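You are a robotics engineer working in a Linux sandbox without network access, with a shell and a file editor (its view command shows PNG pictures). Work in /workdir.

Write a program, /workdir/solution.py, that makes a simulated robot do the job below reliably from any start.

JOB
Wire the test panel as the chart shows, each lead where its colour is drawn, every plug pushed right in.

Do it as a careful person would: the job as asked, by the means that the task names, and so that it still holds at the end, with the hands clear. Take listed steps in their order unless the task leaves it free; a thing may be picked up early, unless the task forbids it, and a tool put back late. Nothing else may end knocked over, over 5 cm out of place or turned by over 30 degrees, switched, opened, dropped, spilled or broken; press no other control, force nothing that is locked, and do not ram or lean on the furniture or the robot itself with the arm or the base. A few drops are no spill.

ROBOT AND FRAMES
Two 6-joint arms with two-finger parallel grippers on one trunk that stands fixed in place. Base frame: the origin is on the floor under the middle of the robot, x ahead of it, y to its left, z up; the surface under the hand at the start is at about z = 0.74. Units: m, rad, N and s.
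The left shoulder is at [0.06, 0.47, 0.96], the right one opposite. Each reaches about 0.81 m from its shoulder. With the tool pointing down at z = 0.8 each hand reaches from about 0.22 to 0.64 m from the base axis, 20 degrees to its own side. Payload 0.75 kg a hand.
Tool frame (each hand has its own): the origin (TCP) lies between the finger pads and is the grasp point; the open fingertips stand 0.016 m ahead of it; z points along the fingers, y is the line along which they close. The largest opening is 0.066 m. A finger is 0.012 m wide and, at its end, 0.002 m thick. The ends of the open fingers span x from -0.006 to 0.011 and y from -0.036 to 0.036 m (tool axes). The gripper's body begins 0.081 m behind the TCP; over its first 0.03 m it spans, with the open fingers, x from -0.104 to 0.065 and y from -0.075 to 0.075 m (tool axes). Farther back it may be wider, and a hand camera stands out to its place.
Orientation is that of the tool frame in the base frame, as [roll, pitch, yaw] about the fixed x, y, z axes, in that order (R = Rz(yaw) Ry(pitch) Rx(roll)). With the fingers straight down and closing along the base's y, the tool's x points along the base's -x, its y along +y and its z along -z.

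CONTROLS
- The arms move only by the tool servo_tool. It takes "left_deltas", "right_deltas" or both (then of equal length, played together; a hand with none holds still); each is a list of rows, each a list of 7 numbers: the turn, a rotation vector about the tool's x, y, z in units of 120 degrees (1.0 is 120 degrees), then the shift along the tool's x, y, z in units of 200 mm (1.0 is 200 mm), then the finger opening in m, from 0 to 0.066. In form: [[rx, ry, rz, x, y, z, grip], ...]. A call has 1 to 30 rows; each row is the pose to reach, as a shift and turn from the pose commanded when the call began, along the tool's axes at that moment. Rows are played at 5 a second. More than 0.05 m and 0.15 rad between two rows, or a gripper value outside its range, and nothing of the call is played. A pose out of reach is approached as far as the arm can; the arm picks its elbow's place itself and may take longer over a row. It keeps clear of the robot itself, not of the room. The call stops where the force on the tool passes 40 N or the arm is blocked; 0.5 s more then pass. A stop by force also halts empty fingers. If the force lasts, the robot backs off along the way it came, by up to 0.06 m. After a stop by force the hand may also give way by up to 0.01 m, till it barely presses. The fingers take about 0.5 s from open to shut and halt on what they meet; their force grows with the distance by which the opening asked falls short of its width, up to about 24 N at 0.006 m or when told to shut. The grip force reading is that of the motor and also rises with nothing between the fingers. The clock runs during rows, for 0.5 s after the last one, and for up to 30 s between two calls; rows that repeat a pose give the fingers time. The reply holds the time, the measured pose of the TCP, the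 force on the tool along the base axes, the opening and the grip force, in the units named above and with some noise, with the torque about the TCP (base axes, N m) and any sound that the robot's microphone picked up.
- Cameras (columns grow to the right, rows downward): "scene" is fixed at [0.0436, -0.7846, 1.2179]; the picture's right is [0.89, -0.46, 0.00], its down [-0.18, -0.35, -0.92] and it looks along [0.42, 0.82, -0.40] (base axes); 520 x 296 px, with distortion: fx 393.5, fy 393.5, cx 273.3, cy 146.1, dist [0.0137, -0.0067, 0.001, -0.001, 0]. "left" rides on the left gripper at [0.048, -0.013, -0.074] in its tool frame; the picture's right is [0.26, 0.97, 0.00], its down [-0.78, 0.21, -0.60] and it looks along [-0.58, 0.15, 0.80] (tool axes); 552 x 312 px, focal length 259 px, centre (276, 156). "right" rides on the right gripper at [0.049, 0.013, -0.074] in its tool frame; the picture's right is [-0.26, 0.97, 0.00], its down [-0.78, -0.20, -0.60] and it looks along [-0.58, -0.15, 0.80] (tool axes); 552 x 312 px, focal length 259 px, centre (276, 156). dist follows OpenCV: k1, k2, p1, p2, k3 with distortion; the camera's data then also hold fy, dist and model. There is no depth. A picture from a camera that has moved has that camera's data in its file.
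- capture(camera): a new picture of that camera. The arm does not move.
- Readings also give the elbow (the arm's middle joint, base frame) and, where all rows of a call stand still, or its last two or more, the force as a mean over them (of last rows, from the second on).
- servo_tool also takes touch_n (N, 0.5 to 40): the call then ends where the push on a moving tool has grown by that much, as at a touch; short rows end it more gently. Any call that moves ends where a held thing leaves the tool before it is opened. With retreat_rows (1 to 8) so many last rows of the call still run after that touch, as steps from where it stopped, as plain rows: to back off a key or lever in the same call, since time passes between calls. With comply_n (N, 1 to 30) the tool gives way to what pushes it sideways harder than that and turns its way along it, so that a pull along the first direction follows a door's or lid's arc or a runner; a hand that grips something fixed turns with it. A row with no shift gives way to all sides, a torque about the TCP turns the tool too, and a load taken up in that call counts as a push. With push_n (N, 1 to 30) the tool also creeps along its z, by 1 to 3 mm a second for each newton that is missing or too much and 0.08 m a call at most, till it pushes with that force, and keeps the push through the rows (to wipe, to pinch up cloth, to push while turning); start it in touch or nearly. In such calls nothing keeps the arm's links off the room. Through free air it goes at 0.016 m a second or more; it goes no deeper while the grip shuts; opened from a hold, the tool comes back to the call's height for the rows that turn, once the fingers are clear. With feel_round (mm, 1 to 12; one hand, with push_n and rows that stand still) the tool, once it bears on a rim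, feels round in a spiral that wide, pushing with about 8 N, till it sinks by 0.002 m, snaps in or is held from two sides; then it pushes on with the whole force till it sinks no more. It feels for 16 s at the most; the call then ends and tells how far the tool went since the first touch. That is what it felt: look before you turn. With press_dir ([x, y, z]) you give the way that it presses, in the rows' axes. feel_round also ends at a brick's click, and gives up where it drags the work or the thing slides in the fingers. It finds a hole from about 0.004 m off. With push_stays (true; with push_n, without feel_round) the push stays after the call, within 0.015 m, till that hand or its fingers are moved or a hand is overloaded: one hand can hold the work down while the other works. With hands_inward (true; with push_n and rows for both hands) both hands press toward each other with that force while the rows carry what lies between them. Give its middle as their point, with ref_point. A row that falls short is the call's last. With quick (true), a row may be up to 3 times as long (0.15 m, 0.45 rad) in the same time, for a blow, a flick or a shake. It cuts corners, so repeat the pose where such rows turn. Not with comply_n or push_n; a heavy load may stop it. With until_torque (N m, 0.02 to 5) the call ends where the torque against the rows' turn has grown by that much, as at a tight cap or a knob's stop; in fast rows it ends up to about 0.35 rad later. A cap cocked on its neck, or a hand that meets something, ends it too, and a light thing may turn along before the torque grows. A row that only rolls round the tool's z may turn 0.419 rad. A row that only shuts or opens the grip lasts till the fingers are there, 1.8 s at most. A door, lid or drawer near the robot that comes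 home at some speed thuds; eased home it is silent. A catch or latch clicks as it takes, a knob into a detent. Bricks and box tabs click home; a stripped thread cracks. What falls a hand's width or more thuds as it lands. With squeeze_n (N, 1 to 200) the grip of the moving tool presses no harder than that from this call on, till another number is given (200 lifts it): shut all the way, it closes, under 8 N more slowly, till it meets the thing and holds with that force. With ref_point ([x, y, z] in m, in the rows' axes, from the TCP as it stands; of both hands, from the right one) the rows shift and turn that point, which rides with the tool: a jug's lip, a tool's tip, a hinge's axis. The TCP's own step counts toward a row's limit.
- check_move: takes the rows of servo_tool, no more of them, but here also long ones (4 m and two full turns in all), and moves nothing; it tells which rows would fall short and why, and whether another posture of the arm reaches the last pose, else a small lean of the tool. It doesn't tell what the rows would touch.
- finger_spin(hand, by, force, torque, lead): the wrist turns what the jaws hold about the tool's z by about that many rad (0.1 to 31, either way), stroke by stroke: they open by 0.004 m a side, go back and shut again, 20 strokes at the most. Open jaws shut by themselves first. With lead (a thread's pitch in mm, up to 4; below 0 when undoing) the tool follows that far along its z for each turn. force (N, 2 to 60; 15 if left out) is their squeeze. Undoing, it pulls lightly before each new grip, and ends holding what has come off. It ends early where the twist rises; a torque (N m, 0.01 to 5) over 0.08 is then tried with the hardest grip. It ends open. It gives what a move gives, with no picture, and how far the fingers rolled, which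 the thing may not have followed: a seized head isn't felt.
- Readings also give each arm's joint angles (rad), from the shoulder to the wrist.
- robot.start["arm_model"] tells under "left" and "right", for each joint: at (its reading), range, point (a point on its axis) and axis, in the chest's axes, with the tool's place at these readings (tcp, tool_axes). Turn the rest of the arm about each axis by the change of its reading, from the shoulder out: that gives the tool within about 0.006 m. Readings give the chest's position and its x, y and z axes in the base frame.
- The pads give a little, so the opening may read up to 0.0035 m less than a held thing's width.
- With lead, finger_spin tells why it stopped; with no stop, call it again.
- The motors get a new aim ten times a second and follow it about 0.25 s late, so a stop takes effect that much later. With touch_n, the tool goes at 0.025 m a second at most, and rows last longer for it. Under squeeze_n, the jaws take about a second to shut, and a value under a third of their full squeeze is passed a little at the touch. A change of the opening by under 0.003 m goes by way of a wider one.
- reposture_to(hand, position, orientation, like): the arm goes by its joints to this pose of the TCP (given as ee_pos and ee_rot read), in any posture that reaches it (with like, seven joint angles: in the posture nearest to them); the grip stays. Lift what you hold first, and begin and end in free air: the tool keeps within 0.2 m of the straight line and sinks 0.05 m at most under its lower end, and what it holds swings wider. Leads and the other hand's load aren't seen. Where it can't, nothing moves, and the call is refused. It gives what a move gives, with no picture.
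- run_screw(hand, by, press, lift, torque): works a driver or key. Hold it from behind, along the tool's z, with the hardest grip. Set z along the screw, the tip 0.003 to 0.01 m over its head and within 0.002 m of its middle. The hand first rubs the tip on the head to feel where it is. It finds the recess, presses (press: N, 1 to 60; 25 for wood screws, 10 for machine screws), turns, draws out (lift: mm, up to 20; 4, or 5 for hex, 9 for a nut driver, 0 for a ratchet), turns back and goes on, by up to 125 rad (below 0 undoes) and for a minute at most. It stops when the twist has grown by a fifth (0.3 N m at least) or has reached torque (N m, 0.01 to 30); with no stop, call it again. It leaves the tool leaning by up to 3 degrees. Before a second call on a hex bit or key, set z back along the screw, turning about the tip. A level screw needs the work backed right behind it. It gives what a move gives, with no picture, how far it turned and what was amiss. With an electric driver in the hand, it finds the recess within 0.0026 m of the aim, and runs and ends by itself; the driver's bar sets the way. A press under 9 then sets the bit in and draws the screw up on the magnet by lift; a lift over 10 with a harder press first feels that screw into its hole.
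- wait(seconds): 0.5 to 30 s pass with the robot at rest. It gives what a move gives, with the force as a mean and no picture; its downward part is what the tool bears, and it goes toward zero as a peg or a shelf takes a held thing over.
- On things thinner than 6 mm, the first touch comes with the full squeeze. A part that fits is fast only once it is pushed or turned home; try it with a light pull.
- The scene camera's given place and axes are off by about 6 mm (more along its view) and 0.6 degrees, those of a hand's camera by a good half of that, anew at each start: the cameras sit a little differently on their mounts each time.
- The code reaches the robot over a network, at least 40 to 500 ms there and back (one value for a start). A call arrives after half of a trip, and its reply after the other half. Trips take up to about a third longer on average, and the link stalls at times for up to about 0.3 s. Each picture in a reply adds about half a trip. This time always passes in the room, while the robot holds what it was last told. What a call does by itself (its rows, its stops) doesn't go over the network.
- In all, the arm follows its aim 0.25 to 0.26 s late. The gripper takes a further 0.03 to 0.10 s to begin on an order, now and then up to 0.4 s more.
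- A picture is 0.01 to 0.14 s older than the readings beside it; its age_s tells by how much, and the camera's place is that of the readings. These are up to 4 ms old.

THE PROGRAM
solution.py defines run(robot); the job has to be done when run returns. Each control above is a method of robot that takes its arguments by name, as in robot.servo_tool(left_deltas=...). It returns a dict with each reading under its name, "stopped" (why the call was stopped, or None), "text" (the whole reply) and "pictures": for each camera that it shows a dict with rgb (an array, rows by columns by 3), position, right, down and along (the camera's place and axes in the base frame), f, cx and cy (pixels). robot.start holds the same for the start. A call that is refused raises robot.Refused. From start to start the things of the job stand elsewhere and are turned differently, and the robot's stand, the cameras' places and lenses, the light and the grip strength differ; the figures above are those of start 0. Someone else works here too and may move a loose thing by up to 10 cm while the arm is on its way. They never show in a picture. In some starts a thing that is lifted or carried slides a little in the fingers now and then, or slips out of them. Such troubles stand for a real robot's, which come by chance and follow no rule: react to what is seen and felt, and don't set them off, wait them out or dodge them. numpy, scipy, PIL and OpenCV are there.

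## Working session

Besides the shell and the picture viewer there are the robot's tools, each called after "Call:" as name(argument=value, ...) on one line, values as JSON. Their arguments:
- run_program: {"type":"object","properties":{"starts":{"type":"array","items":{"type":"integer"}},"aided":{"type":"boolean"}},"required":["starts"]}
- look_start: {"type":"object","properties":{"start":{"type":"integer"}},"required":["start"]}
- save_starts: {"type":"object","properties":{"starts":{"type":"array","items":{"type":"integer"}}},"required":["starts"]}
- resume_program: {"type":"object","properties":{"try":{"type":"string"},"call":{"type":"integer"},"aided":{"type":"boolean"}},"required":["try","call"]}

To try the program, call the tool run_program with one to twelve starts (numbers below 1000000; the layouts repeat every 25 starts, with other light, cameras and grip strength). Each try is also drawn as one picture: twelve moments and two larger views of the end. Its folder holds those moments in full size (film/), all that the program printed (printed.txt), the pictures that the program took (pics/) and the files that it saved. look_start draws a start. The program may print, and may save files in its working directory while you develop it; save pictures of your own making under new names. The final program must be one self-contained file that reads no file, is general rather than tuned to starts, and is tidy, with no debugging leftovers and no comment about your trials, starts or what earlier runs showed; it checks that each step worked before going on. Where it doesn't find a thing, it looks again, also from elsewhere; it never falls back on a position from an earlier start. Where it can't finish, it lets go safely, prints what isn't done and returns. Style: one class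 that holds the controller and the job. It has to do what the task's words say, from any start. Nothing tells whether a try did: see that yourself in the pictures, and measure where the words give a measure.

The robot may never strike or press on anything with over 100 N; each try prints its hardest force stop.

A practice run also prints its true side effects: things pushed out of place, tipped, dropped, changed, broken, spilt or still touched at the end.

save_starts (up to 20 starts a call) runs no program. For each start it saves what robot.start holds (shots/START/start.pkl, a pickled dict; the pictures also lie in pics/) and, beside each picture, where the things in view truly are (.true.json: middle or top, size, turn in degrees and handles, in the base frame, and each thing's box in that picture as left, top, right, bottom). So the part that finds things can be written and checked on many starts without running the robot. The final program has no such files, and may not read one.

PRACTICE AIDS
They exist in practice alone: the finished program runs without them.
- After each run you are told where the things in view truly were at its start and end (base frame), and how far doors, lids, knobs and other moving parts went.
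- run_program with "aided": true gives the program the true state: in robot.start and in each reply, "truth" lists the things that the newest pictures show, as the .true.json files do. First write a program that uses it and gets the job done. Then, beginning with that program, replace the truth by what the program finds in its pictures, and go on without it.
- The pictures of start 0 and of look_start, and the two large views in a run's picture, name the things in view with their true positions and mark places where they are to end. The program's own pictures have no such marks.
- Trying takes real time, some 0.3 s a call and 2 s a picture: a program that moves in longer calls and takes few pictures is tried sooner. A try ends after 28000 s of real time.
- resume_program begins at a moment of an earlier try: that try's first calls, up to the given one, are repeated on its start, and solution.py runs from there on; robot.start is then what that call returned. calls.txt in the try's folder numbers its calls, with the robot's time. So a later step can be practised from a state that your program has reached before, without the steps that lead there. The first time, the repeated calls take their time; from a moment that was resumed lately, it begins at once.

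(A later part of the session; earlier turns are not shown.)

```bash
cd /workdir && sed -n 1,520p wiring.py
```

```text
"""Wires the test panel as its chart shows, using the two hand cameras."""
from itertools import islice, product
from types import SimpleNamespace

import cv2
import numpy as np
from scipy.optimize import least_squares
from scipy.spatial import cKDTree
from scipy.spatial.transform import Rotation

HANDS = ("left", "right")
UP = np.array([0.0, 0.0, 1.0])
JOINTS = [0, 1, 3, 4, 5, 6]
OPEN = 0.066
EASY = np.array([0, 0, 0, 0, 1, 0])

# The panel, in its own frame: x away from its front, y to the left, z = 0 on its face.
SOCKETS = np.array([[0.056 * row, 0.038 * k, 0.0]
                    for row, ks in ((1, (3, 2, 0.5, -0.5, -2, -3)),
                                    (0, (3, 2, 1, 0, -1, -2, -3)),
                                    (-1, (3, 2, 0, -2, -3))) for k in ks])
RING = 0.0075
FACE = np.array([0.088, 0.142])
PANEL_HEIGHT = 0.042
TEXEL = 0.0005
# The space kept free for the chart behind the panel: its front at the face's level, half width, top.
CHART = (0.135, 0.19, 0.19)

# A plug, by the distance from the tip of its pin.
PIN, BARREL, PLUG = 0.0155, 0.042, 0.052
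RADIUS = 0.0059
MIDDLE = (PIN + BARREL) / 2
# Points of its outline: distance from the tip, radius, angle round the axis, end (or 0), weight.
OUTLINE = np.array(
    [[s, r, side * np.pi / 2, 0, weight] for side in (-1, 1) for s, r, weight in
     [(s, RADIUS, 1.0) for s in np.linspace(PIN + 0.002, BARREL - 0.002, 8)]
     + [(s, 0.0018, 0.4) for s in (0.005, 0.009, 0.013)]
     + [(BARREL + 0.01 * s, 0.0039 - 0.0012 * s, 0.6) for s in (0.25, 0.55, 0.85)]]
    + [[s, RADIUS - 0.0002, angle, end, 1.0] for s, end in ((PIN, -1), (BARREL, 1))
       for angle in (-1.05, -0.85, -0.65, 0.65, 0.85, 1.05)]
    + [[PIN, RADIUS - 0.0002, angle, -1, 0.7] for angle in (-0.45, 0.45)]
    + [[0.0, 0.0004, angle, -1, 1.0] for angle in (-0.3, 0.3)])

# The outline of an open finger's end in the tool frame.
FINGER = np.array([[0.016, 0.0504, -0.02], [0.0091, 0.0332, 0.016],
                   [-0.0008, 0.0329, 0.0155], [-0.0133, 0.0362, -0.02]])

# The hand's parts, each from one cross-section to another: x from, x to, y from, y to, z.
FINGER_PARTS = [((-0.001, 0.009, 0, 0.002, 0.016), (-0.025, 0.027, 0.003, 0.021, -0.045)),
                ((-0.025, 0.025, 0.004, 0.022, -0.056), (-0.02, 0.02, 0.006, 0.026, -0.08))]
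BODY_PARTS = [((-0.023, 0.023, -0.075, 0.075, -0.081), (-0.023, 0.023, -0.075, 0.075, -0.103)),
              ((-0.03, 0.03, -0.025, 0.025, -0.12), (-0.03, 0.03, -0.03, 0.03, -0.22)),
              ((-0.098, -0.055, -0.026, 0.026, -0.095), (-0.105, -0.06, -0.026, 0.026, -0.125)),
              ((0.047, 0.062, -0.022, 0.022, -0.073), (0.05, 0.065, -0.022, 0.022, -0.092))]
# The place between the pads where a barrel is held, and the openings used round a plug.
PINCH = np.array([0.004, 0.0, 0.0098])
AROUND, CLEAR = 0.03, 0.022
# How far from a plug the hand first stops to look at it.
APPROACH = 0.045
# The angle in degrees between plug and fingers at which a straight cable grazes the gripper's motor.
GRAZING = 44
# Where on its pin a plug is held for the other hand to take it.
PIN_HOLD = 0.002
# The height over the panel's face at which the hands clear the cables.
ABOVE = 0.15
# How far apart the rear ends of a lead's plugs may be held.
SPAN = 0.22

# How far each joint's command leads its reading: at rest, and more or less while it turns.
LEAD = np.array([0.0, -0.006, 0.0, -0.002, -0.002, 0.0, 0.002, 0.0125, 0.007, 0.004, 0.004, 0.002])
LEAD_SPREAD = np.array([0.001, 0.004, 0.003, 0.006, 0.004, 0.006, 0.001, 0.003, 0.002, 0.002, 0.002, 0.001])
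# How far each joint gives way under a torque, in rad per N m.
SOFTNESS = np.array([0.006, 0.0065, 0.004, 0.008, 0.008, 0.008])
# Spread of the joint offsets, the wrist's flex and the camera's mount.
CALIBRATION = np.array([0.025, 0.008, 0.008, 0.06, 0.05, 0.05, 0.012, 0.015, 0.003]
                       + [0.004] * 3 + [0.005] * 3)


def unit(v):
    return v / np.linalg.norm(v, axis=-1, keepdims=True)


def turn(vector):
    return cv2.Rodrigues(np.asarray(vector, float))[0]


def turn_of(matrix):
    return Rotation.from_matrix(matrix).as_rotvec()


def about_z(a):
    c, s = np.cos(a), np.sin(a)
    return np.array([[c, -s, 0], [s, c, 0], [0, 0, 1]])


def about_y(a):
    c, s = np.cos(a), np.sin(a)
    return np.array([[c, 0, s], [0, 1, 0], [-s, 0, c]])


def leaning(azimuth, tilt, camera_up=False):
    """Tool axes with the fingers tilted from straight down toward an azimuth (degrees)."""
    axes = about_z(np.radians(azimuth)) @ about_y(np.pi - np.radians(tilt))
    return axes @ about_z(np.pi) if camera_up else axes


def sample(image, uv):
    """Bilinear samples of an image at an array of pixel places."""
    flat = np.asarray(uv, np.float32).reshape(-1, 2)
    count = len(flat)
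    flat = np.pad(flat, ((0, -count % 256), (0, 0))).reshape(-1, 256, 2)
    out = cv2.remap(image, flat, None, cv2.INTER_LINEAR, borderMode=cv2.BORDER_REPLICATE)
    return out.reshape((-1,) + image.shape[2:])[:count].reshape(uv.shape[:-1] + image.shape[2:])


def skin(parts):
    """Points about a centimetre apart on the surface of parts of the hand."""
    points = []
    for first, last in np.array(parts):
        levels = int(abs(last[4] - first[4]) / 0.011) + 2
        for level, (x0, x1, y0, y1, z) in enumerate(np.linspace(first, last, levels)):
            xs, ys = (np.linspace(a, b, int((b - a) / 0.012) + 2) for a, b in ((x0, x1), (y0, y1)))
            points += [(x, y, z) for x in xs for y in ys
                       if level == 0 or x in (xs[0], xs[-1]) or y in (ys[0], ys[-1])]
    return np.array(points)


class Trouble(Exception):
    """A step did not work out."""


class Wiring:
    def __init__(self, robot):
        self.robot = robot
        self.reply = robot.start
        self.arms = {hand: self.describe_arm(hand) for hand in HANDS}
        self.panel = None
        self.chart = None
        self.texture = None
        self.marks = None
        self.leads = []
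        self.seated = {}
        self.snaps = 0
        self.random = np.random.default_rng(0)
        self.skins = skin(FINGER_PARTS), skin(BODY_PARTS)

    def mark(self, name):
        """Hook for development."""

    def note(self, *words, **things):
        """Hook for development."""

    # ------------------------------------------------------------------ arm model

    def describe_arm(self, hand):
        start = self.robot.start
        model = start["arm_model"][hand]
        points = np.array(model["point"])
        upper = points[3] - points[1]
        arm = SimpleNamespace(
            name=hand, side=-model["axis"][0][2], limits=np.array(model["range"])[JOINTS].T,
            shoulder=points[1] + np.round(start["chest position"], 3),
            upper=np.linalg.norm(upper), fore=np.linalg.norm(points[5] - points[3]),
            hand=np.linalg.norm(model["tcp"] - points[5]),
            bend=np.arctan2(np.cross(UP, upper) @ model["axis"][1], upper[2]) - model["at"][1],
            calibration=np.zeros(len(CALIBRATION)), spread=np.diag(CALIBRATION ** 2),
            lead=LEAD.copy(), lead_spread=np.diag(LEAD_SPREAD ** 2), drift=np.zeros(6), grip=OPEN,
            white=np.ones(3, np.float32), held=None)
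        position, axes = self.reading(arm)
        picture = start["pictures"][hand]
        arm.mount = (axes.T @ (picture["position"] - position), axes.T @ self.camera_axes(picture))
        arm.q = np.array(model["at"])[JOINTS]
        arm.command = (position, axes)
        return arm

    def reading(self, arm):
        return (np.array(self.reply[arm.name + "_ee_pos"]),
                Rotation.from_euler("xyz", self.reply[arm.name + "_ee_rot"]).as_matrix())

    @staticmethod
    def camera_axes(picture):
        u, _, v = np.linalg.svd(np.array([picture[k] for k in ("right", "down", "along")]).T)
        return u @ v

    @staticmethod
    def links(arm, q):
        """Elbow, wrist and TCP, and the axes of the forearm, the wrist and the tool."""
        waist = about_z(-arm.side * q[0])
        fore = waist @ about_y(q[1] + q[2])
        wrist = fore @ about_z(-arm.side * q[3])
        tool = wrist @ about_y(q[4]) @ about_z(-arm.side * q[5])
        elbow = arm.shoulder + arm.upper * (waist @ about_y(q[1] + arm.bend))[:, 2]
        centre = elbow + arm.fore * fore[:, 2]
        return elbow, centre, centre + arm.hand * tool[:, 2], fore, wrist, tool

    def forward(self, arm, q):
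        links = self.links(arm, q)
        return links[2], links[5]

    @staticmethod
    def inverse(arm, position, axes):
        """The joint angles of both wrist postures for a pose; none if it is too far."""
        reach = position - arm.hand * axes[:, 2] - arm.shoulder
        cosine = (reach @ reach - arm.upper ** 2 - arm.fore ** 2) / (2 * arm.upper * arm.fore)
        if abs(cosine) > 1:
            return []
        fold = np.arccos(cosine)
        waist = np.arctan2(reach[1], reach[0])
        lift = (np.arctan2(np.hypot(reach[0], reach[1]), reach[2])
                - np.arctan2(arm.fore * np.sin(fold), arm.upper + arm.fore * cosine))
        w = (about_z(waist) @ about_y(lift + fold)).T @ axes
        return [np.array([-arm.side * waist, lift - arm.bend, fold + arm.bend,
                          -arm.side * np.arctan2(f * w[1, 2], f * w[0, 2]),
                          f * np.arccos(np.clip(w[2, 2], -1, 1)),
                          -arm.side * np.arctan2(f * w[2, 1], -f * w[2, 0])]) for f in (1, -1)]

    def joint_error(self, arm, q, calibration):
        """True minus read joint angles: offsets, and the wrist's flex under the hand's weight."""
        _, _, _, fore, wrist, tool = self.links(arm, q)
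        torque = np.cross(0.08 * tool[:, 2] - 0.01 * tool[:, 0], -8.3 * UP)
        load = np.array([-arm.side * fore[:, 2], wrist[:, 1], -arm.side * tool[:, 2]]) @ torque
        return calibration[:6] + np.r_[0, 0, 0, calibration[6:9] * load]

    def tool_at(self, arm, q, calibration=None):
        calibration = arm.calibration if calibration is None else calibration
        return self.forward(arm, q + self.joint_error(arm, q, calibration))

    @staticmethod
    def camera_mount(arm, calibration=None):
        calibration = arm.calibration if calibration is None else calibration
        return arm.mount[0] + calibration[9:12], turn(calibration[12:]) @ arm.mount[1]

    def camera_at(self, arm, q, calibration=None):
        position, axes = self.tool_at(arm, q, calibration)
        offset, mounting = self.camera_mount(arm, calibration)
        return position + axes @ offset, axes @ mounting

    def tool(self, arm):
        """Where the tool truly is, as far as the model and the last picture tell."""
        position, axes = self.tool_at(arm, arm.q)
        return position + arm.drift[:3], turn(arm.drift[3:]) @ axes

    def postures(self, arm, position, axes, margin=0.1):
        """Joint readings at which the tool truly has this pose."""
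        found = []
        for true in self.inverse(arm, position - arm.drift[:3], turn(-arm.drift[3:]) @ axes):
            q = true - self.joint_error(arm, true, arm.calibration)
            q = true - self.joint_error(arm, q, arm.calibration)
            if (q > arm.limits[0] + margin).all() and (q < arm.limits[1] - margin).all() \
                    and q[2] > 0.45:
                found.append(q)
        return found

    def posture(self, arm, position, axes, near=None, margin=0.03):
        near = arm.q if near is None else near
        found = self.postures(arm, position, axes, margin)
        if not found:
            raise Trouble(f"the {arm.name} arm cannot reach {np.round(position, 3)}")
        return min(found, key=lambda q: np.abs(q - near).sum())

    # --------------------------------------------------------------------- motion

    def call(self, name, **arguments):
        try:
            reply = getattr(self.robot, name)(**arguments)
        except self.robot.Refused as refusal:
            raise Trouble(f"the robot refused a step: {refusal}") from refusal
        self.snaps += "snap" in str(reply.get("heard"))
        if name != "capture":
            self.reply = reply
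            for arm in self.arms.values():
                coarse = np.array(reply[arm.name + "_joint angles"])[JOINTS]
                arm.q = self.joints_of(arm, *self.reading(arm), coarse)
        return reply

    def joints_of(self, arm, position, axes, near, within=0.1):
        found = [q for q in self.inverse(arm, position, axes) if np.abs(q - near).max() < within]
        return found[0] if found else near

    def other(self, arm):
        return next(other for other in self.arms.values() if other is not arm)

    def play(self, poses, **options):
        """Commands lists of poses, given by hand, in one call."""
        arms = [self.arms[hand] for hand in poses]
        for arm in arms:
            position, axes = arm.command
            options[arm.name + "_deltas"] = [
                [float(v) for v in np.r_[turn_of(axes.T @ r) / np.radians(120),
                                         axes.T @ (p - position) / 0.2, arm.grip]]
                for p, r in poses[arm.name]]
        reply = self.call("servo_tool", **options)
        for arm in arms:
            arm.command = poses[arm.name][-1]
        short = [arm for arm in self.arms.values() if reply["stopped"]
                 or any(arm.name in key and "out of reach" in key for key in reply)]
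        for arm in short:
            arm.command = self.reading(arm)
        if short:
            raise Trouble("an arm did not get to its goal")

    def aims(self, arm, path, push):
        """Joint commands that lead a path by the friction and by a push downward, and the last senses."""
        sense, moved_to, aims = np.zeros(6), arm.q, [self.joints_of(arm, *arm.command, arm.q, 1.0)]
        for q in path:
            moving = np.abs(q - moved_to) > 8e-4
            sense, moved_to = np.where(moving, np.sign(q - moved_to), sense), np.where(moving, q, moved_to)
            aims.append(q + arm.lead[:6] + sense * arm.lead[6:])
            if push:
                aims[-1] -= push * SOFTNESS * self.jacobian(arm, q, PINCH)[2]
        return np.array(aims), sense

    def rows_needed(self, arm, first, last, speed):
        for count in range(1, 200):
            part = [self.forward(arm, q) for q in np.linspace(first, last, count + 1)]
            if all(np.linalg.norm(a[0] - b[0]) < min(0.045, speed / 5 + 0.012)
                   and np.trace(a[1].T @ b[1]) > 1 + 2 * np.cos(0.14) for a, b in zip(part, part[1:])):
                break
        return count

    def follow(self, paths, speed=0.2, hold=0, push=None):
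        """Moves through equally many joint readings for each hand given, and learns from free moves."""
        arms = [self.arms[hand] for hand in paths]
        starts = [arm.q for arm in arms]
        aims, senses = zip(*(self.aims(arm, paths[arm.name], push) for arm in arms))
        rows = []
        for first, last in zip(np.stack(aims, axis=1), np.stack(aims, axis=1)[1:]):
            count = max(self.rows_needed(arm, a, b, speed) for arm, a, b in zip(arms, first, last))
            rows += list(np.linspace(first, last, count + 1)[1:])
        rows += [rows[-1]] * hold
        for part in np.array_split(rows, (len(rows) + 27) // 28):
            self.play({arm.name: [self.forward(arm, q) for q in part[:, k]] for k, arm in enumerate(arms)})
        if push is None:
            for arm, aim, sense, start in zip(arms, aims, senses, starts):
                self.learn_lead(arm, aim[-1] - arm.q, sense, np.abs(arm.q - start))

    def jacobian(self, arm, q, point=np.zeros(3)):
        """How a point of the tool shifts and the tool turns with each joint."""
        position, axes = self.forward(arm, q)
        poses = [self.forward(arm, q + change) for change in 1e-5 * np.eye(6)]
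        return np.array([np.r_[p - position + (r - axes) @ point, turn_of(r @ axes.T)] for p, r in poses]).T / 1e-5

    def learn_lead(self, arm, lead, sense, way):
        """Updates how far the commands must lead the joints from where a free move ended."""
        arm.lead_spread[:6, :6] += np.diag(LEAD_SPREAD[:6] ** 2) * min(0.01 + way.max(), 0.5)
        inverse = np.linalg.pinv(self.jacobian(arm, arm.q), 0.01)
        noise = inverse @ np.diag([0.0003] * 3 + [0.004] * 3) ** 2 @ inverse.T
        noise += np.diag(np.where((sense != 0) & (way > 0.0015), 0.001 + min(0.02 * way.max(), 0.004), 0.02) ** 2)
        model = np.c_[np.eye(6), np.diag(sense)]
        gain = arm.lead_spread @ model.T @ np.linalg.inv(model @ arm.lead_spread @ model.T + noise)
        arm.lead = arm.lead + gain @ np.clip(lead - model @ arm.lead, -0.02, 0.02)
        arm.lead_spread = arm.lead_spread - gain @ model @ arm.lead_spread

    def line(self, arm, position, axes=None, speed=0.12, **options):
        """Moves the tool along a straight line."""
        here, now = self.tool(arm)
        twist = turn_of(now.T @ (now if axes is None else axes))
        count = int(max(np.linalg.norm(position - here) * 5 / speed,
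                        np.linalg.norm(twist) / 0.1)) + 1
        path = [arm.q]
        for share in np.arange(1, count + 1) / count:
            path.append(self.posture(arm, here + share * (position - here),
                                     now @ turn(share * twist), path[-1]))
        self.follow({arm.name: path[1:]}, speed, **options)

    def swing(self, arm, q):
        """Moves by the joints, easing out at the end."""
        arm.drift = np.zeros(6)
        ease = min(0.5, 0.04 / max(np.abs(q - arm.q).max(), 1e-6))
        self.follow({arm.name: [q + (arm.q - q) * ease, q]})

    def set_grip(self, arm, opening, **options):
        arm.grip = opening
        self.play({arm.name: [arm.command]}, **options)
        return self.reply[arm.name + "_width"]

    # -------------------------------------------------------------------- cameras

    def look(self, arm):
        """Takes a picture, placed as well as the arm's model and the panel in it allow."""
        picture = self.call("capture", camera=arm.name)["pictures"][arm.name]
        axes = self.camera_axes(picture) @ arm.mount[1].T
        arm.q = self.joints_of(arm, picture["position"] - axes @ arm.mount[0], axes, arm.q)
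        rgb = np.ascontiguousarray(picture["rgb"], dtype=np.float32)
        view = SimpleNamespace(arm=arm, q=arm.q, rgb=rgb, grey=rgb.mean(axis=2), f=picture["f"],
                               centre=np.array([picture["cx"], picture["cy"]]) - 0.5, fixed=False,
                               opening=self.reply[arm.name + "_width"], misfit=None)
        view.smooth = cv2.GaussianBlur(rgb, (0, 0), 0.7)
        view.fingers = self.finger_mask(view).astype(np.float32)
        view.position, view.axes = self.camera_at(arm, arm.q)
        if self.texture is not None and (self.fix_on_panel(view) or self.follow_panel(view)
                                         or self.fix_by_few(view)):
            offset, mounting = self.camera_mount(arm)
            axes, model = view.axes @ mounting.T, self.tool_at(arm, arm.q)
            arm.drift = np.r_[view.position - axes @ offset - model[0], turn_of(axes @ model[1].T)]
            view.fixed = True
        return view

    @staticmethod
    def project(view, points, shift=None):
        position, axes = view.position, view.axes
        if shift is not None:
            position, axes = position + shift[:3], turn(shift[3:]) @ axes
        local = (points - position) @ axes
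        return local[..., :2] / np.maximum(local[..., 2:], 1e-3) * view.f + view.centre

    @staticmethod
    def rays(view, uv):
        flat = (np.asarray(uv, float) - view.centre) / view.f
        return np.concatenate([flat, np.ones_like(flat[..., :1])], axis=-1) @ view.axes.T

    def on_level(self, view, uv, height):
        """Where the rays of pixels meet a level plane, and their depths there."""
        rays = self.rays(view, uv)
        depth = (height - view.position[2]) / np.minimum(rays[..., 2], -1e-3)
        return view.position + rays * depth[..., None], depth

    @staticmethod
    def inside(view, uv, margin=0):
        return ((uv >= margin) & (uv <= np.array(view.grey.shape[::-1]) - 1 - margin)).all(axis=-1)

    def hand_view(self, view):
        """The same picture with its camera placed in the tool frame."""
        local = SimpleNamespace(**vars(view))
        local.position, local.axes = self.camera_mount(view.arm)
        return local

    def finger_mask(self, view):
        """The pixels that the fingers may cover."""
        mask = np.zeros(view.grey.shape, np.uint8)
        local = self.hand_view(view)
        body = np.array([[0.011, 0.0, 0.018], [-0.003, 0.0, 0.018], [0.018, 0.019, -0.02],
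                         [-0.016, 0.0, -0.02], [0.018, 0.0, -0.02], [-0.022, 0.0, -0.05]])
        base = np.array([[x, y, z] for x in (-0.02, 0.021) for y, z in
                         ((0.0, -0.03), (0.024, -0.028), (0.04, -0.04), (0.04, -0.06), (0.0, -0.06))])
        for side in (-1, 1):
            for part in (body, base):
                uv = self.project(local, (part + [0, view.opening / 2, 0]) * [1, side, 1])
                cv2.fillConvexPoly(mask, cv2.convexHull(np.round(uv).astype(np.int32)), 1)
        return mask > 0

    # ---------------------------------------------------------------------- panel

    def on_panel(self, points, panel=None):
        panel = self.panel if panel is None else panel
        return points @ about_z(panel[3]).T + panel[:3]

    def find_rings(self, view):
        """Centres and long diameters of dark ellipses on a light ground."""
        grey = cv2.resize(view.grey, None, fx=2, fy=2, interpolation=cv2.INTER_CUBIC)
        shade = grey / (cv2.morphologyEx(grey, cv2.MORPH_CLOSE, np.ones((75, 75), np.uint8)) + 5)
        rings = []
        for level in (0.6, 0.45, 0.75):
            outlines, tree = cv2.findContours((shade < level).astype(np.uint8),
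                                              cv2.RETR_CCOMP, cv2.CHAIN_APPROX_NONE)
            for outline, links in zip(outlines, tree[0] if outlines else []):
                if links[3] >= 0 or len(outline) < 24:
                    continue
                (u, v), (short, long), _ = cv2.fitEllipse(outline)
                ring = np.array([u / 2 - 0.25, v / 2 - 0.25, long / 2])
                if 6 < short and long < min(100, 3.5 * short) \
                        and abs(cv2.contourArea(outline) / (np.pi * short * long / 4) - 1) < 0.035 \
                        and all(np.linalg.norm(ring[:2] - other[:2]) > 3 for other in rings):
                    rings.append(ring)
        return np.array(rings).reshape(-1, 3)

    @staticmethod
    def match_layout(flat, pixels, slack, tolerance):
        """Matches spots to the sockets: their numbers, their pixels and the mapping, or None.

        flat holds the spots as complex numbers, roughly to the panel's scale and turn.
        """
        layout = SOCKETS @ [1, 1j, 0]
        pairs = np.array([(a, b) for a in range(len(layout)) for b in range(len(layout))
                          if 0 < abs(layout[a] - layout[b]) < 0.08])
        guesses = {}
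        for i, j in zip(*np.triu_indices(len(flat), 1)):
            factor = (flat[j] - flat[i]) / (layout[pairs[:, 1]] - layout[pairs[:, 0]])
            likely = (np.abs(np.log(np.abs(factor))) < slack) & (np.abs(np.angle(factor)) < 0.9)
            for k, a in zip(factor[likely], pairs[likely, 0]):
                gaps = np.abs((flat[i] + k * (layout - layout[a]))[:, None] - flat)
                hits = np.where(gaps.min(axis=1) < 0.011 * abs(k))[0]
                if len(hits) >= 6:
                    guesses[tuple(hits), tuple(gaps.argmin(axis=1)[hits])] = len(hits)
        fits = []
        for numbers, which in sorted(guesses, key=guesses.get)[-40:]:
            mapping = cv2.findHomography(SOCKETS[list(numbers), :2], pixels[list(which)])[0]
            if mapping is not None:
                uv = cv2.perspectiveTransform(SOCKETS[None, :, :2], mapping)[0]
                gaps = np.linalg.norm(uv[:, None] - pixels, axis=2)
                hits = np.where(gaps.min(axis=1) < tolerance)[0]
                if len(set(gaps.argmin(axis=1)[hits])) == len(hits):
                    fits.append((hits, pixels[gaps.argmin(axis=1)[hits]], uv))
        fits.sort(key=lambda fit: -len(fit[0]))
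        if not fits or len(fits[0][0]) < 7:
            return None
        numbers, places, uv = fits[0]
        if any(len(other[0]) == len(numbers) and np.abs(other[2] - uv)[numbers].max() > 10
               for other in fits[1:]):
            return None
        return fits[0]

    def match_rings(self, view):
        """Tells which sockets a picture shows: their numbers and their pixels."""
        rings = self.find_rings(view)
        rays = self.rays(view, rings[:, :2])
        level = view.position[2] + rays[:, 2] * 2 * RING * view.f / rings[:, 2]
        pixels = rings[(rays[:, 2] < -0.2) & (np.abs(level - 0.8) < 0.09), :2]
        match = self.match_layout(self.on_level(view, pixels, 0.8)[0] @ [1, 1j, 0], pixels, 0.3, 1.5)
        return match and match[:2]

    def finger_outline(self, views):
        """Pixels on the edges of the open fingers' ends, each with the edge that it lies on."""
        light = np.percentile([view.grey for view in views], 80, axis=0).astype(np.float32)
        light = cv2.GaussianBlur(np.minimum(light, 170), (0, 0), 0.7)
        local = self.hand_view(views[0])
        edges = [(FINGER[a] * [1, side, 1], FINGER[a + 1] * [1, side, 1], side)
                 for side in (-1, 1) for a in range(3)]
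        shares = (np.linspace(0.45, 0.92, 8), np.linspace(0.25, 0.75, 5), np.linspace(0.08, 0.55, 8))
        points = np.array([a + s * (b - a) for k, (a, b, _) in enumerate(edges) for s in shares[k % 3]])
```

```bash
cd /workdir && sed -n 520,1010p wiring.py
```

```text
        points = np.array([a + s * (b - a) for k, (a, b, _) in enumerate(edges) for s in shares[k % 3]])
        along = np.array([self.project(local, b) - self.project(local, a)
                          for k, (a, b, _) in enumerate(edges) for _ in shares[k % 3]])
        normals = unit(along[:, ::-1] * [1, -1]) * -np.sign(points[:, 1:2])
        grid = np.arange(-0.012, 0.0121, 0.001)
        shifts = np.array(np.meshgrid(grid, grid[6:-6], grid)).reshape(3, -1).T
        uv = self.project(local, points - shifts[:, None])
        contrast = (sample(light, uv + 2 * normals) - sample(light, uv - 2 * normals)).mean(axis=1)
        uv = uv[contrast.argmax()]
        steps = np.arange(-5, 5.01, 0.25)
        slope = np.gradient(sample(light, uv[:, None] + steps[:, None] * normals[:, None]), axis=1)
        weights = np.maximum(slope - 0.5 * slope.max(axis=1, keepdims=True), 0) + 1e-9
        places = uv + normals * (weights @ steps / weights.sum(axis=1))[:, None]
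        return points, normals, places

    def calibrate(self, views):
        """Fits the panel's place and both arms' errors to the sockets and fingers seen."""
        outlines = {hand: self.finger_outline([v for v in views if v.arm.name == hand])
                    for hand in HANDS}
        size = len(CALIBRATION)

        def residuals(x):
            out = []
            for k, hand in enumerate(HANDS):
                arm, calibration = self.arms[hand], x[4 + k * size:4 + (k + 1) * size]
                for view in views:
                    if view.arm is arm and view.rings:
                        view.position, view.axes = self.camera_at(arm, view.q, calibration)
                        uv = self.project(view, self.on_panel(SOCKETS[view.rings[0]], x[:4]))
                        out.append((uv - view.rings[1]).ravel() * 3 / np.sqrt(len(uv)))
                points, normals, places = outlines[hand]
                local = self.hand_view(next(v for v in views if v.arm is arm))
                local.position, local.axes = self.camera_mount(arm, calibration)
                out.append(((self.project(local, points) - places) * normals).sum(axis=1) * 0.7)
                out.append(calibration / CALIBRATION)
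            return np.concatenate(out)

        fit = least_squares(residuals, np.r_[self.panel, np.zeros(2 * size)], loss="soft_l1",
                            x_scale=np.r_[[0.01] * 4, CALIBRATION, CALIBRATION], max_nfev=30)
        self.panel = fit.x[:4]
        for k, hand in enumerate(HANDS):
            part = slice(4 + k * size, 4 + (k + 1) * size)
            self.arms[hand].calibration = fit.x[part].copy()
            self.arms[hand].spread = 4 * np.linalg.inv(fit.jac[:, part].T @ fit.jac[:, part])
        self.note("calibrated", self.panel, np.sqrt(np.mean(fit.fun ** 2)), np.abs(fit.fun).max())
        for view in views:
            view.position, view.axes = self.camera_at(view.arm, view.q)
            if view.rings:
                self.place_view(view, self.on_panel(SOCKETS[view.rings[0]]), view.rings[1],
                                np.diag([0.002] * 3 + [0.01] * 3) ** 2)

    def place_view(self, view, points, uv, spread, start=None):
        """Shifts a picture's camera so that known points fall on their pixels."""
        shift, prior = np.zeros(6) if start is None else start, np.linalg.inv(spread)
        for softness in (4.0, 2.0, 1.0, 0.5, 0.4, 0.4):
            base = self.project(view, points, shift)
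            jacobian = np.stack([(self.project(view, points, shift + d) - base).ravel() / 1e-5
                                 for d in np.eye(6) * 1e-5], axis=1)
            gaps = np.linalg.norm(uv - base, axis=1)
            weights = np.repeat(1 / (1 + (gaps / softness) ** 2) ** 2, 2) / (0.6 * softness) ** 2
            information = jacobian.T * weights @ jacobian + prior
            shift += np.linalg.solve(information,
                                     jacobian.T * weights @ (uv - base).ravel() - prior @ shift)
        view.position, view.axes = view.position + shift[:3], turn(shift[3:]) @ view.axes
        return shift, np.linalg.inv(information), gaps < 0.9

    def face_points(self):
        x, y = np.meshgrid(*(np.arange(-half, half, TEXEL) for half in FACE), indexing="ij")
        return np.stack([x, y, np.zeros_like(x)], axis=-1)

    def learn_texture(self, views):
        """Joins the pictures to a flat map of the panel's print, and picks marks on it."""
        points = self.on_panel(self.face_points())
        layers, weights = [], []
        for view in views:
            uv = self.project(view, points)
            flat = sample(view.grey, uv)
            free = cv2.erode((self.inside(view, uv) & (sample(
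                self.finger_mask(view).astype(np.float32), uv) == 0)).astype(np.uint8), np.ones((9, 9)))
            paper = cv2.GaussianBlur(cv2.morphologyEx(flat, cv2.MORPH_CLOSE, np.ones((41, 41))), (0, 0), 6)
            layers.append(flat / (paper + 1))
            sight = view.position - points
            weights.append(free * (sight[..., 2] / np.linalg.norm(sight, axis=2) ** 3) ** 2)
        layers, weights = np.array(layers), np.array(weights)
        order = layers.argsort(axis=0)
        share = np.take_along_axis(weights, order, 0).cumsum(axis=0)
        median = np.take_along_axis(np.take_along_axis(layers, order, 0),
                                    (share >= share[-1] / 2).argmax(axis=0)[None], 0)
        weights = weights * np.exp(-((layers - median) / 0.25) ** 2)
        total = weights.sum(axis=0)
        self.texture = np.where(total > 0, (layers * weights).sum(axis=0) / (total + 1e-12),
                                1).astype(np.float32)
        usable = cv2.erode((total > 0).astype(np.uint8), np.ones((37, 37)), borderValue=0)
        for socket in SOCKETS:
            cv2.circle(usable, tuple(int(v) for v in ((socket[:2] + FACE) / TEXEL)[::-1]), 24, 0, -1)
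        corners = cv2.goodFeaturesToTrack(cv2.GaussianBlur(self.texture, (0, 0), 1.5), 70, 0.04, 20,
                                          mask=usable, blockSize=17)[:, 0, ::-1]
        self.marks = np.vstack([SOCKETS, np.c_[corners * TEXEL - FACE, np.zeros(len(corners))]])

    def match_marks(self, view, reach):
        """Finds the panel's marks within some pixels of where they are expected."""
        height, width = view.grey.shape
        corners = np.array([[0, 0], [0.05, 0], [0.05, 0.05], [0, 0.05]])
        centre = np.clip(((self.on_level(view, [width / 2, height / 8], self.panel[2])[0]
                           - self.panel[:3]) @ about_z(self.panel[3]))[:2], -FACE, FACE)
        local = (self.on_panel(np.c_[corners + centre, np.zeros(4)]) - view.position) @ view.axes
        plane = np.c_[(local[1] - local[0]) / 0.05, (local[3] - local[0]) / 0.05, local[0]]
        plane = plane @ [[0, TEXEL, -FACE[0] - centre[0]], [TEXEL, 0, -FACE[1] - centre[1]], [0, 0, 1]]
        lens = np.array([[3 * view.f, 0, 3 * view.centre[0] + 1], [0, 3 * view.f, 3 * view.centre[1] + 1],
                         [0, 0, 1]])
        drawn = cv2.warpPerspective(self.texture, lens @ plane, (3 * width, 3 * height), borderValue=1)
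        drawn = cv2.GaussianBlur(cv2.resize(drawn, (width, height), interpolation=cv2.INTER_AREA), (0, 0), 0.8)
        grey = cv2.GaussianBlur(view.grey, (0, 0), 0.6)
        covered = self.finger_mask(view)
        points, places = [], []
        for number, point in enumerate(self.on_panel(self.marks)):
            sight = view.position - point
            depth = -sight @ view.axes[:, 2]
            if number in self.seated or depth < 0.04 or sight[2] < 0.2 * np.linalg.norm(sight):
                continue
            uv = self.project(view, point)
            box = self.project(view, point + 0.009 * np.array([[1, 0, 0], [0, 1, 0], [0.7, 0.7, 0], [0.7, -0.7, 0]]))
            a, b = np.clip(np.abs(box - uv).max(axis=0), 5, 26).astype(int)
            u, v = np.round(uv).astype(int)
            if not (a < u < width - a - 1 and b < v < height - b - 1) \
                    or covered[v - b:v + b + 1, u - a:u + a + 1].mean() > 0.1:
                continue
            left, top = max(u - a - reach, 0), max(v - b - reach, 0)
            score = cv2.matchTemplate(grey[top:v + b + reach + 1, left:u + a + reach + 1],
                                      drawn[v - b:v + b + 1, u - a:u + a + 1], cv2.TM_CCOEFF_NORMED)
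            _, best, _, (i, j) = cv2.minMaxLoc(score)
            if best > 0.72 and 0 < i < score.shape[1] - 1 and 0 < j < score.shape[0] - 1:
                patch = score[j - 1:j + 2, i - 1:i + 2]
                slope = np.array([patch[1, 2] - patch[1, 0], patch[2, 1] - patch[0, 1]]) / 2
                cross = (patch[2, 2] + patch[0, 0] - patch[0, 2] - patch[2, 0]) / 4
                bend = np.array([[patch[1, 2] + patch[1, 0] - 2 * best, cross],
                                 [cross, patch[2, 1] + patch[0, 1] - 2 * best]]) - 1e-4 * np.eye(2)
                fine = np.clip(-np.linalg.solve(bend, slope), -1, 1)
                points.append(point)
                places.append(uv + [left + i + a - u, top + j + b - v] + fine)
        return np.array(points).reshape(-1, 3), np.array(places).reshape(-1, 2)

    def fix_on_panel(self, view):
        """Places a picture by the panel's print, and lets the arm's model learn from it."""
        arm = view.arm
        guess = (view.position, view.axes)
        columns = []
        for change in np.diag(CALIBRATION * 1e-3):
            position, axes = self.camera_at(arm, view.q, arm.calibration + change)
            columns.append(np.r_[position - guess[0], turn_of(axes @ guess[1].T)] / change.max())
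        jacobian = np.array(columns).T
        spread = jacobian @ arm.spread @ jacobian.T + np.diag([0.0015] * 3 + [0.007] * 3) ** 2
        points, uv = next(filter(None, (self.agreeing_marks(view, reach, 4 * spread) for reach in (14, 32))), ([], []))
        start = np.r_[view.position - guess[0], turn_of(view.axes @ guess[1].T)]
        view.position, view.axes = guess
        if not len(points):
            return False
        shift, remaining, good = self.place_view(view, points, uv, spread, start)
        if good.sum() < max(3, 0.6 * len(good)):
            view.position, view.axes = guess
            return False
        gain = arm.spread @ jacobian.T @ np.linalg.inv(spread)
        trust = min(1, 12 / (shift @ np.linalg.solve(spread, shift)))
        arm.calibration = arm.calibration + 0.5 * trust * gain @ shift
        arm.spread = arm.spread - 0.3 * trust * gain @ (spread - remaining) @ gain.T
        self.note("fix", arm.name, good.sum(), len(points), 1000 * shift[:3], np.degrees(shift[3:]),
                  np.sqrt(np.mean((self.project(view, points) - uv) ** 2)))
        return True

    def agreeing_marks(self, view, reach, spread):
        """Turns a picture's camera onto the marks found within a reach; gives those that agree, or None."""
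        guess = (view.position, view.axes)
        points, uv = self.match_marks(view, reach)
        gaps = uv - self.project(view, points)
        votes = np.linalg.norm(gaps[:, None] - gaps, axis=2) < 4
        if len(points) >= 4 and votes.sum(axis=1).max() >= 4:
            agreed = votes[votes.sum(axis=1).argmax()]
            ray = unit(self.rays(view, uv[agreed])).mean(axis=0)
            view.axes = turn(np.cross(ray, unit(points[agreed] - view.position).mean(axis=0))) @ view.axes
            self.place_view(view, points, uv, spread)
            points, uv = self.match_marks(view, 4)
            if len(points) >= 4:
                self.place_view(view, points, uv, spread)
                good = np.linalg.norm(self.project(view, points) - uv, axis=1) < 1.2
                if good.sum() >= max(4, 0.55 * len(good)):
                    return points[good], uv[good]
        view.position, view.axes = guess
        return None

    def fix_by_few(self, view):
        """Places a picture as the last one was, corrected by whatever marks it shows."""
        position, axes = self.tool(view.arm)
        offset, mounting = self.camera_mount(view.arm)
        view.position, view.axes = guess = position + axes @ offset, axes @ mounting
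        points, uv = self.match_marks(view, 9)
        if len(points) >= 2:
            good = self.place_view(view, points, uv, np.diag([0.001] * 3 + [0.004] * 3) ** 2)[2]
            self.note("few", view.arm.name, good.sum(), len(good), 1000 * (view.position - guess[0]))
            if good.sum() >= max(2, 0.6 * len(good)):
                return True
        view.position, view.axes = guess
        return False

    def follow_panel(self, view):
        """Searches a picture for the panel, if it should show it well; tells if it has found it moved."""
        marks = self.on_panel(self.marks)
        if (~self.hidden(view, marks + 0.001 * UP) & (unit(view.position - marks)[:, 2] > 0.3)).sum() < 12:
            return False
        cell, old, guess = 4 * TEXEL, self.panel, (view.position, view.axes)
        x, y = np.meshgrid(*(np.arange(-half - 0.14, half + 0.14, cell / 2) for half in FACE), indexing="ij")
        points = self.on_panel(np.stack([x, y, 0 * x], axis=-1))
        seen = ~self.hidden(view, points + 0.001 * UP) & (unit(view.position - points)[..., 2] > 0.25)
        flat = sample(view.grey, self.project(view, points))
        flat /= cv2.morphologyEx(flat, cv2.MORPH_CLOSE, np.ones((21, 21))) + 20

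        def detail(image, scale):
            image = cv2.resize(image, None, fx=scale, fy=scale, interpolation=cv2.INTER_AREA)
            return cv2.GaussianBlur(image, (0, 0), 1) - cv2.GaussianBlur(image, (0, 0), 4)

        flat = detail(flat, 0.5) * cv2.erode(cv2.resize(seen.astype(np.float32), None, fx=0.5, fy=0.5), np.ones((5, 5)))
        pattern, guesses = np.pad(detail(self.texture, 0.25), 20), []
        for yaw in range(-30, 31, 2):
            spin = cv2.getRotationMatrix2D((np.array(pattern.shape[::-1]) - 1) / 2, yaw, 1)
            score = cv2.matchTemplate(flat, cv2.warpAffine(pattern, spin, pattern.shape[::-1]), cv2.TM_CCORR)
            shift = (np.unravel_index(score.argmax(), score.shape) - (np.array(score.shape) - 1) / 2) * cell
            guesses.append((score.max(), np.r_[self.on_panel(np.r_[shift, 0]), old[3] + np.radians(yaw)]))
        found = []
        for _, self.panel in sorted(guesses, key=lambda guess: -guess[0])[:3]:
            match = self.agreeing_marks(view, 14, np.diag([0.004] * 3 + [0.03] * 3) ** 2)
            view.position, view.axes = guess
            if match and len(match[0]) >= 9:
                found.append(((match[0] - self.panel[:3]) @ about_z(self.panel[3]), match[1]))
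        self.panel = old
        if found:
            local, uv = max(found, key=lambda match: len(match[0]))
            self.panel = old + np.insert(least_squares(lambda x: (self.project(
                view, self.on_panel(local, old + np.insert(x, 2, 0))) - uv).ravel(), np.zeros(3)).x, 2, 0)
            self.note("PANEL MOVED", self.panel - old, len(uv))
            if self.fix_on_panel(view):
                return True
        self.panel = old
        return False

    def park(self, arm):
        q = self.posture(arm, np.array([0.3, 0.38 * arm.side, 1.0]), leaning(0, 0), EASY)
        if self.texture is None:
            self.swing(arm, q)
        else:
            self.travel({arm.name: q})

    def look_from(self, arm, position, axes):
        """Takes a picture from a pose, or from the nearest one toward the shoulder in reach."""
        inward = unit((arm.shoulder - position) * [1, 1, 0])
        while not self.postures(arm, position, axes) and position @ inward < arm.shoulder @ inward:
            position = position + 0.01 * inward
        self.swing(arm, self.posture(arm, position, axes, EASY))
        return self.look(arm)

    def survey(self):
        """Finds the panel, calibrates both arms on it and maps its print."""
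        views = []

        def glance(arm, position, axes):
            view = self.look_from(arm, position, axes)
            view.rings = self.match_rings(view)
            views.append(view)
            self.note("glance", arm.name, view.rings and view.rings[0])
            return view

        left, right = self.arms["left"], self.arms["right"]
        self.park(right)
        for x, y in ((0.36, 0.05), (0.40, 0.12), (0.32, -0.03), (0.30, 0.15), (0.26, 0.05)):
            view = glance(left, np.array([x, y, 0.98]), leaning(-45, 0))
            if view.rings:
                break
        else:
            raise Trouble("the panel was not found")
        numbers, uv = view.rings
        self.panel = least_squares(
            lambda x: (self.project(view, self.on_panel(SOCKETS[numbers], x)) - uv).ravel(),
            np.r_[self.on_level(view, uv, 0.8)[0].mean(axis=0), 0]).x
        for arm in (left, right):
            for azimuth, tilt, up, offset in ((10, 15, False, (-0.12, 0.02, 0.14)),
                                              (45, 5, False, (-0.06, 0.07, 0.14)),
                                              (75, 15, False, (-0.02, 0.12, 0.13)),
                                              (100, 20, True, (-0.01, 0.0, 0.16)),
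                                              (90, 45, True, (0.01, 0.07, 0.15))):
                glance(arm, self.panel[:3] + np.array(offset) * [1, arm.side, 1],
                       leaning(-arm.side * azimuth, tilt, up))
            self.park(arm)
        self.calibrate(views)
        self.chart = self.panel
        self.learn_white(views)
        self.learn_texture([view for view in views if view.rings])
        return views

    # ---------------------------------------------------------------------- chart

    def learn_white(self, views):
        """Takes each camera's colour cast from the panel's white face."""
        points = self.on_panel(self.face_points()[::8, ::8])
        for arm in self.arms.values():
            pixels = []
            for view in views:
                if view.arm is arm:
                    uv = self.project(view, points)
                    pixels.append(sample(view.rgb, uv)[self.inside(view, uv)])
            pixels = np.vstack(pixels)
            pixels = pixels[(pixels.min(axis=1) > 130) & (pixels.max(axis=1) < 245)]
            arm.white = np.median(pixels / pixels.mean(axis=1, keepdims=True), axis=0).astype(np.float32)

    def chart_dots(self, view):
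        """The colours drawn on the chart's sockets, for those that a picture shows."""
        tint = view.smooth / view.arm.white
        strong = (np.ptp(tint, axis=2) > 0.2 * tint.max(axis=2) + 10).astype(np.uint8)
        strong = cv2.morphologyEx(strong, cv2.MORPH_OPEN, cv2.getStructuringElement(cv2.MORPH_ELLIPSE, (7, 7)))
        _, _, stats, pixels = cv2.connectedComponentsWithStats(strong)
        pixels = pixels[(stats[:, 2:4].max(axis=1) < 26) & (stats[:, 4] > 0.6 * stats[:, 2] * stats[:, 3])]
        board = about_z(self.panel[3]) @ about_y(-1.1)
        rays = self.rays(view, pixels) @ board
        behind = (self.on_panel(np.array([FACE[0] + 0.05, 0, 0])) - view.position) @ board[:, 2]
        ahead = rays[:, 2] < -0.3
        flat = (rays[ahead] * behind / rays[ahead, 2:]) @ [1, 1j, 0]
        match = self.match_layout(flat, pixels[ahead], 0.7, 2.0)
        if not match or len(match[0]) < 9:
            return {}
        covered = cv2.dilate(self.finger_mask(view).astype(np.float32), np.ones((9, 9)))
        around = np.array([(u, v) for u in (-1.5, 0, 1.5) for v in (-1.5, 0, 1.5)])
        paper = np.percentile(sample(view.grey, match[1][:, None] + 8 * around), 85)
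        return {number: np.median(sample(view.rgb, uv + around), axis=0) / view.arm.white * 230 / paper
                for number, uv in enumerate(match[2])
                if self.inside(view, uv, 6) and sample(covered, uv) == 0}

    def read_chart(self):
        """Reads from the chart which two sockets each colour joins."""
        seen = {}
        for hand, azimuth, tilt, offset in (
                ("left", 0, 25, (-0.04, 0.05, 0.18)), ("left", -20, 40, (-0.06, 0.06, 0.17)),
                ("left", -20, 30, (-0.04, 0.12, 0.19)), ("left", -10, 35, (-0.08, 0.0, 0.2)),
                ("right", 20, 40, (-0.06, -0.06, 0.17)), ("right", 0, 25, (-0.04, -0.05, 0.18))):
            arm = self.take_turn(hand)
            view = self.look_from(arm, self.on_panel(np.array(offset)), leaning(azimuth, tilt))
            for number, colour in self.chart_dots(view).items():
                seen.setdefault(number, []).append(colour)
            if len(seen) < len(SOCKETS):
                continue
            colours = {number: np.median(seen[number], axis=0) for number in seen}
            gaps = sorted((np.linalg.norm(colours[a] - colours[b]), a, b)
                          for a in colours for b in colours if a < b)
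            self.leads = []
            for gap, a, b in gaps:
                if gap < 40 and a in colours and b in colours:
                    colour = (colours.pop(a) + colours.pop(b)) / 2
                    self.leads.append(SimpleNamespace(sockets=(a, b), colour=colour.astype(np.float32),
                                                      place=None))
            if not colours:
                return
        raise Trouble("the chart could not be read")

    def take_turn(self, hand):
        """Moves the other arm out of this one's way."""
        for arm in self.arms.values():
            if arm.name != hand and arm.side * self.tool(arm)[0][1] < 0.35:
                self.park(arm)
        return self.arms[hand]

    # ---------------------------------------------------------------------- plugs

    def outline(self, view, tip, axis):
        """Pixels, outward normals and weights of the outline of plugs (the axis points rearward)."""
        along, radius, angle, end, weight = OUTLINE.T
        tip, axis = tip[..., None, :], axis[..., None, :]
        ahead = ((view.position - tip) * axis).sum(axis=-1)
        toward = view.position - tip - ahead[..., None] * axis
        distance = np.linalg.norm(toward, axis=-1)
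        toward = toward / distance[..., None]
        aside = np.cross(axis, toward)
        angle = np.where(end == 0, np.sign(angle) * np.arccos(np.minimum(radius / distance, 1)),
                         np.where(end * (ahead - along) > 0, np.pi - angle, angle))[..., None]
        radial = np.cos(angle) * toward + np.sin(angle) * aside
        points = tip + along[:, None] * axis + radius[:, None] * radial
        tangent = np.where(end[:, None] == 0, axis, np.cross(axis, radial))
        uv = self.project(view, points)
        normals = unit((self.project(view, points + 1e-4 * tangent) - uv)[..., ::-1] * [1, -1] + 1e-9)
        outward = uv - self.project(view, tip + np.clip(along - end, PIN + 0.008, BARREL - 0.008)[:, None] * axis)
        outward = np.where(end[:, None] == 0, self.project(view, points + 1e-4 * radial) - uv, outward)
        normals *= np.sign((normals * outward).sum(axis=-1, keepdims=True))
        past = np.clip(along, PIN, BARREL) - along
        hidden = (past * (ahead - along) > 0) & (np.abs(past) * distance < RADIUS * np.abs(ahead - along))
        return uv, normals, weight * ~hidden * self.inside(view, uv, 2)

    def outline_score(self, view, tip, axis, reach=1.5):
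        """How much of such an outline the picture shows, from 0 to 1."""
        uv, normals, weights = self.outline(view, tip, axis)
        step = np.linalg.norm(sample(view.smooth, uv + reach * normals)
                              - sample(view.smooth, uv - reach * normals), axis=-1)
        return (weights * step / (step + 25)).sum(axis=-1) / OUTLINE[:, 4].sum()

    def fit_plug(self, views, tip, axis, spread):
        """Moves a guessed plug onto the edges in pictures.

        The spread is that of the barrel's middle and of the axis, as a 6 x 6 matrix.
        """
        start = np.r_[tip + MIDDLE * axis, axis]
        prior = np.linalg.inv(spread + 1e-12 * np.eye(6))
        prior[3:, 3:] += 1e4 * np.outer(axis, axis)
        state, steps = start.copy(), np.arange(-6, 6.01, 0.5)
        for softness in (3.0, 2.0, 1.5, 1.0, 0.8, 0.6, 0.6):
            trials = state + np.vstack([np.zeros(6), 1e-5 * np.eye(6)])
            axes = unit(trials[:, 3:])
            information, pull, support = prior.copy(), prior @ (start - state), []
            for view in views:
                uv, normals, weights = self.outline(view, trials[:, :3] - MIDDLE * axes, axes)
                jacobian = ((uv[1:] - uv[0]) * normals[0]).sum(axis=-1).T / 1e-5
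                profile = sample(view.smooth, uv[0, :, None] + steps[:, None] * normals[0, :, None])
                slope = np.linalg.norm(profile[:, 2:] - profile[:, :-2], axis=-1)
                peak = (slope[:, 1:-1] >= slope[:, 2:]) & (slope[:, 1:-1] >= slope[:, :-2])
                merit = peak * np.sqrt(slope[:, 1:-1]) * np.exp(-0.25 * (steps[2:-2] / softness) ** 2)
                best = merit.argmax(axis=1)
                a, b, c = (slope[np.arange(len(best)), best + k] for k in range(3))
                gaps = steps[best + 2] + np.clip(0.25 * (c - a) / (2 * b - a - c + 1e-6), -0.25, 0.25)
                sure = weights[0] * b ** 2 / (b ** 2 + 50) / (1 + (gaps / softness) ** 2) ** 2
                information += jacobian.T * sure @ jacobian / softness ** 2
                pull += jacobian.T @ (sure * gaps) / softness ** 2
                support.append(sure.sum() / OUTLINE[:, 4].sum())
            state += np.linalg.solve(information, pull)
        axis = unit(state[3:])
        return SimpleNamespace(tip=state[:3] - MIDDLE * axis, middle=state[:3], axis=axis,
                               support=np.array(support), spread=np.linalg.inv(information))

    def likeness(self, view, lead):
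        """For each pixel, how much it looks like a lead's colour in some light or shade."""
        if view.misfit is None:
            pixels = view.smooth / view.arm.white
            brightness = pixels.max(axis=2) + 40
            view.misfit = {}
            for other in self.leads:
                colour = other.colour
                shade = np.clip(pixels @ colour / (colour @ colour), 0.4 if colour.min() > 150 else 0.15, 1.25)
                gap = pixels - shade[..., None] * colour
                gap -= np.clip(gap.mean(axis=2, keepdims=True), 0, 12)
                view.misfit[other.sockets] = np.sqrt(np.einsum("ijk,ijk->ij", gap, gap)) / brightness
        own = view.misfit[lead.sockets]
        rival = np.min([misfit for key, misfit in view.misfit.items() if key != lead.sockets], axis=0)
        like = np.exp(-(own / 0.13) ** 2) / (1 + np.exp(np.clip((own - rival) / 0.02 - 2, -9, 9)))
        return like.astype(np.float32)

    def behind_panel(self, eye, points):
        eye, points = ((p - self.panel[:3]) @ about_z(self.panel[3]) for p in (eye, points))
        share = np.clip(points[..., 2:] / (points[..., 2:] - eye[2] - 1e-9), 0, 1)
        crossing = np.abs(points + share * (eye - points))[..., :2]
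        return (points[..., 2] < 0) & (crossing < FACE).all(axis=-1)

    def hidden(self, view, points):
        """Which points a picture cannot show, being outside it or behind a finger or the panel."""
        uv = self.project(view, points)
        return (~self.inside(view, uv, 2) | (sample(view.fingers, uv) > 0)
                | self.behind_panel(view.position, points))

    @staticmethod
    def find_bars(view, like):
        """Short bars of a colour: strength, pixel, angle and width of each, the strongest first."""
        bars = []
        for width in (9, 12, 16, 21, 28):
            small, tone = (cv2.resize(image, None, fx=8 / width, fy=8 / width, interpolation=cv2.INTER_AREA)
                           for image in (view.smooth, like))
            tone = cv2.blur(tone, (5, 5))
            rows, columns = np.nonzero(tone > 0.35)
            if not len(rows):
                continue
            small = cv2.GaussianBlur(small, (0, 0), 0.8)
            spots = np.c_[columns, rows].astype(np.float32)
            angles = np.arange(12) * np.pi / 12
            strength = []
            for angle in angles:
                along, across = np.array([[np.cos(angle), np.sin(angle)], [-np.sin(angle), np.cos(angle)]])
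                offsets = np.array([-3.5, 0, 3.5])[:, None, None] * along + np.array([-6, -2, 2, 6])[:, None] * across
                c = sample(small, spots[:, None, None] + offsets)
                gaps = c[:, :, [0, 0, 3, 3]] - c[:, :, [1, 2, 1, 2]]
                edge = np.sqrt(np.einsum("ijkl,ijkl->ijk", gaps, gaps).min(axis=2))
                strength.append((edge / (edge + 30)).mean(axis=1))
            merit = np.zeros(tone.shape, np.float32)
            merit[rows, columns] = np.max(strength, axis=0) * tone[rows, columns]
            peaks = ((merit == cv2.dilate(merit, np.ones((7, 7)))) & (merit > 0.12))[rows, columns]
            bars += [(merit[rows[k], columns[k]], (spots[k] + 0.5) * width / 8 - 0.5,
                      angles[np.argmax([row[k] for row in strength])], width) for k in np.nonzero(peaks)[0]]
        return sorted(bars, key=lambda bar: -bar[0])

    def plug_merit(self, views, likes, middle, axis):
        """How well pictures bear out plugs of a colour, one number for each picture."""
        merits = []
```

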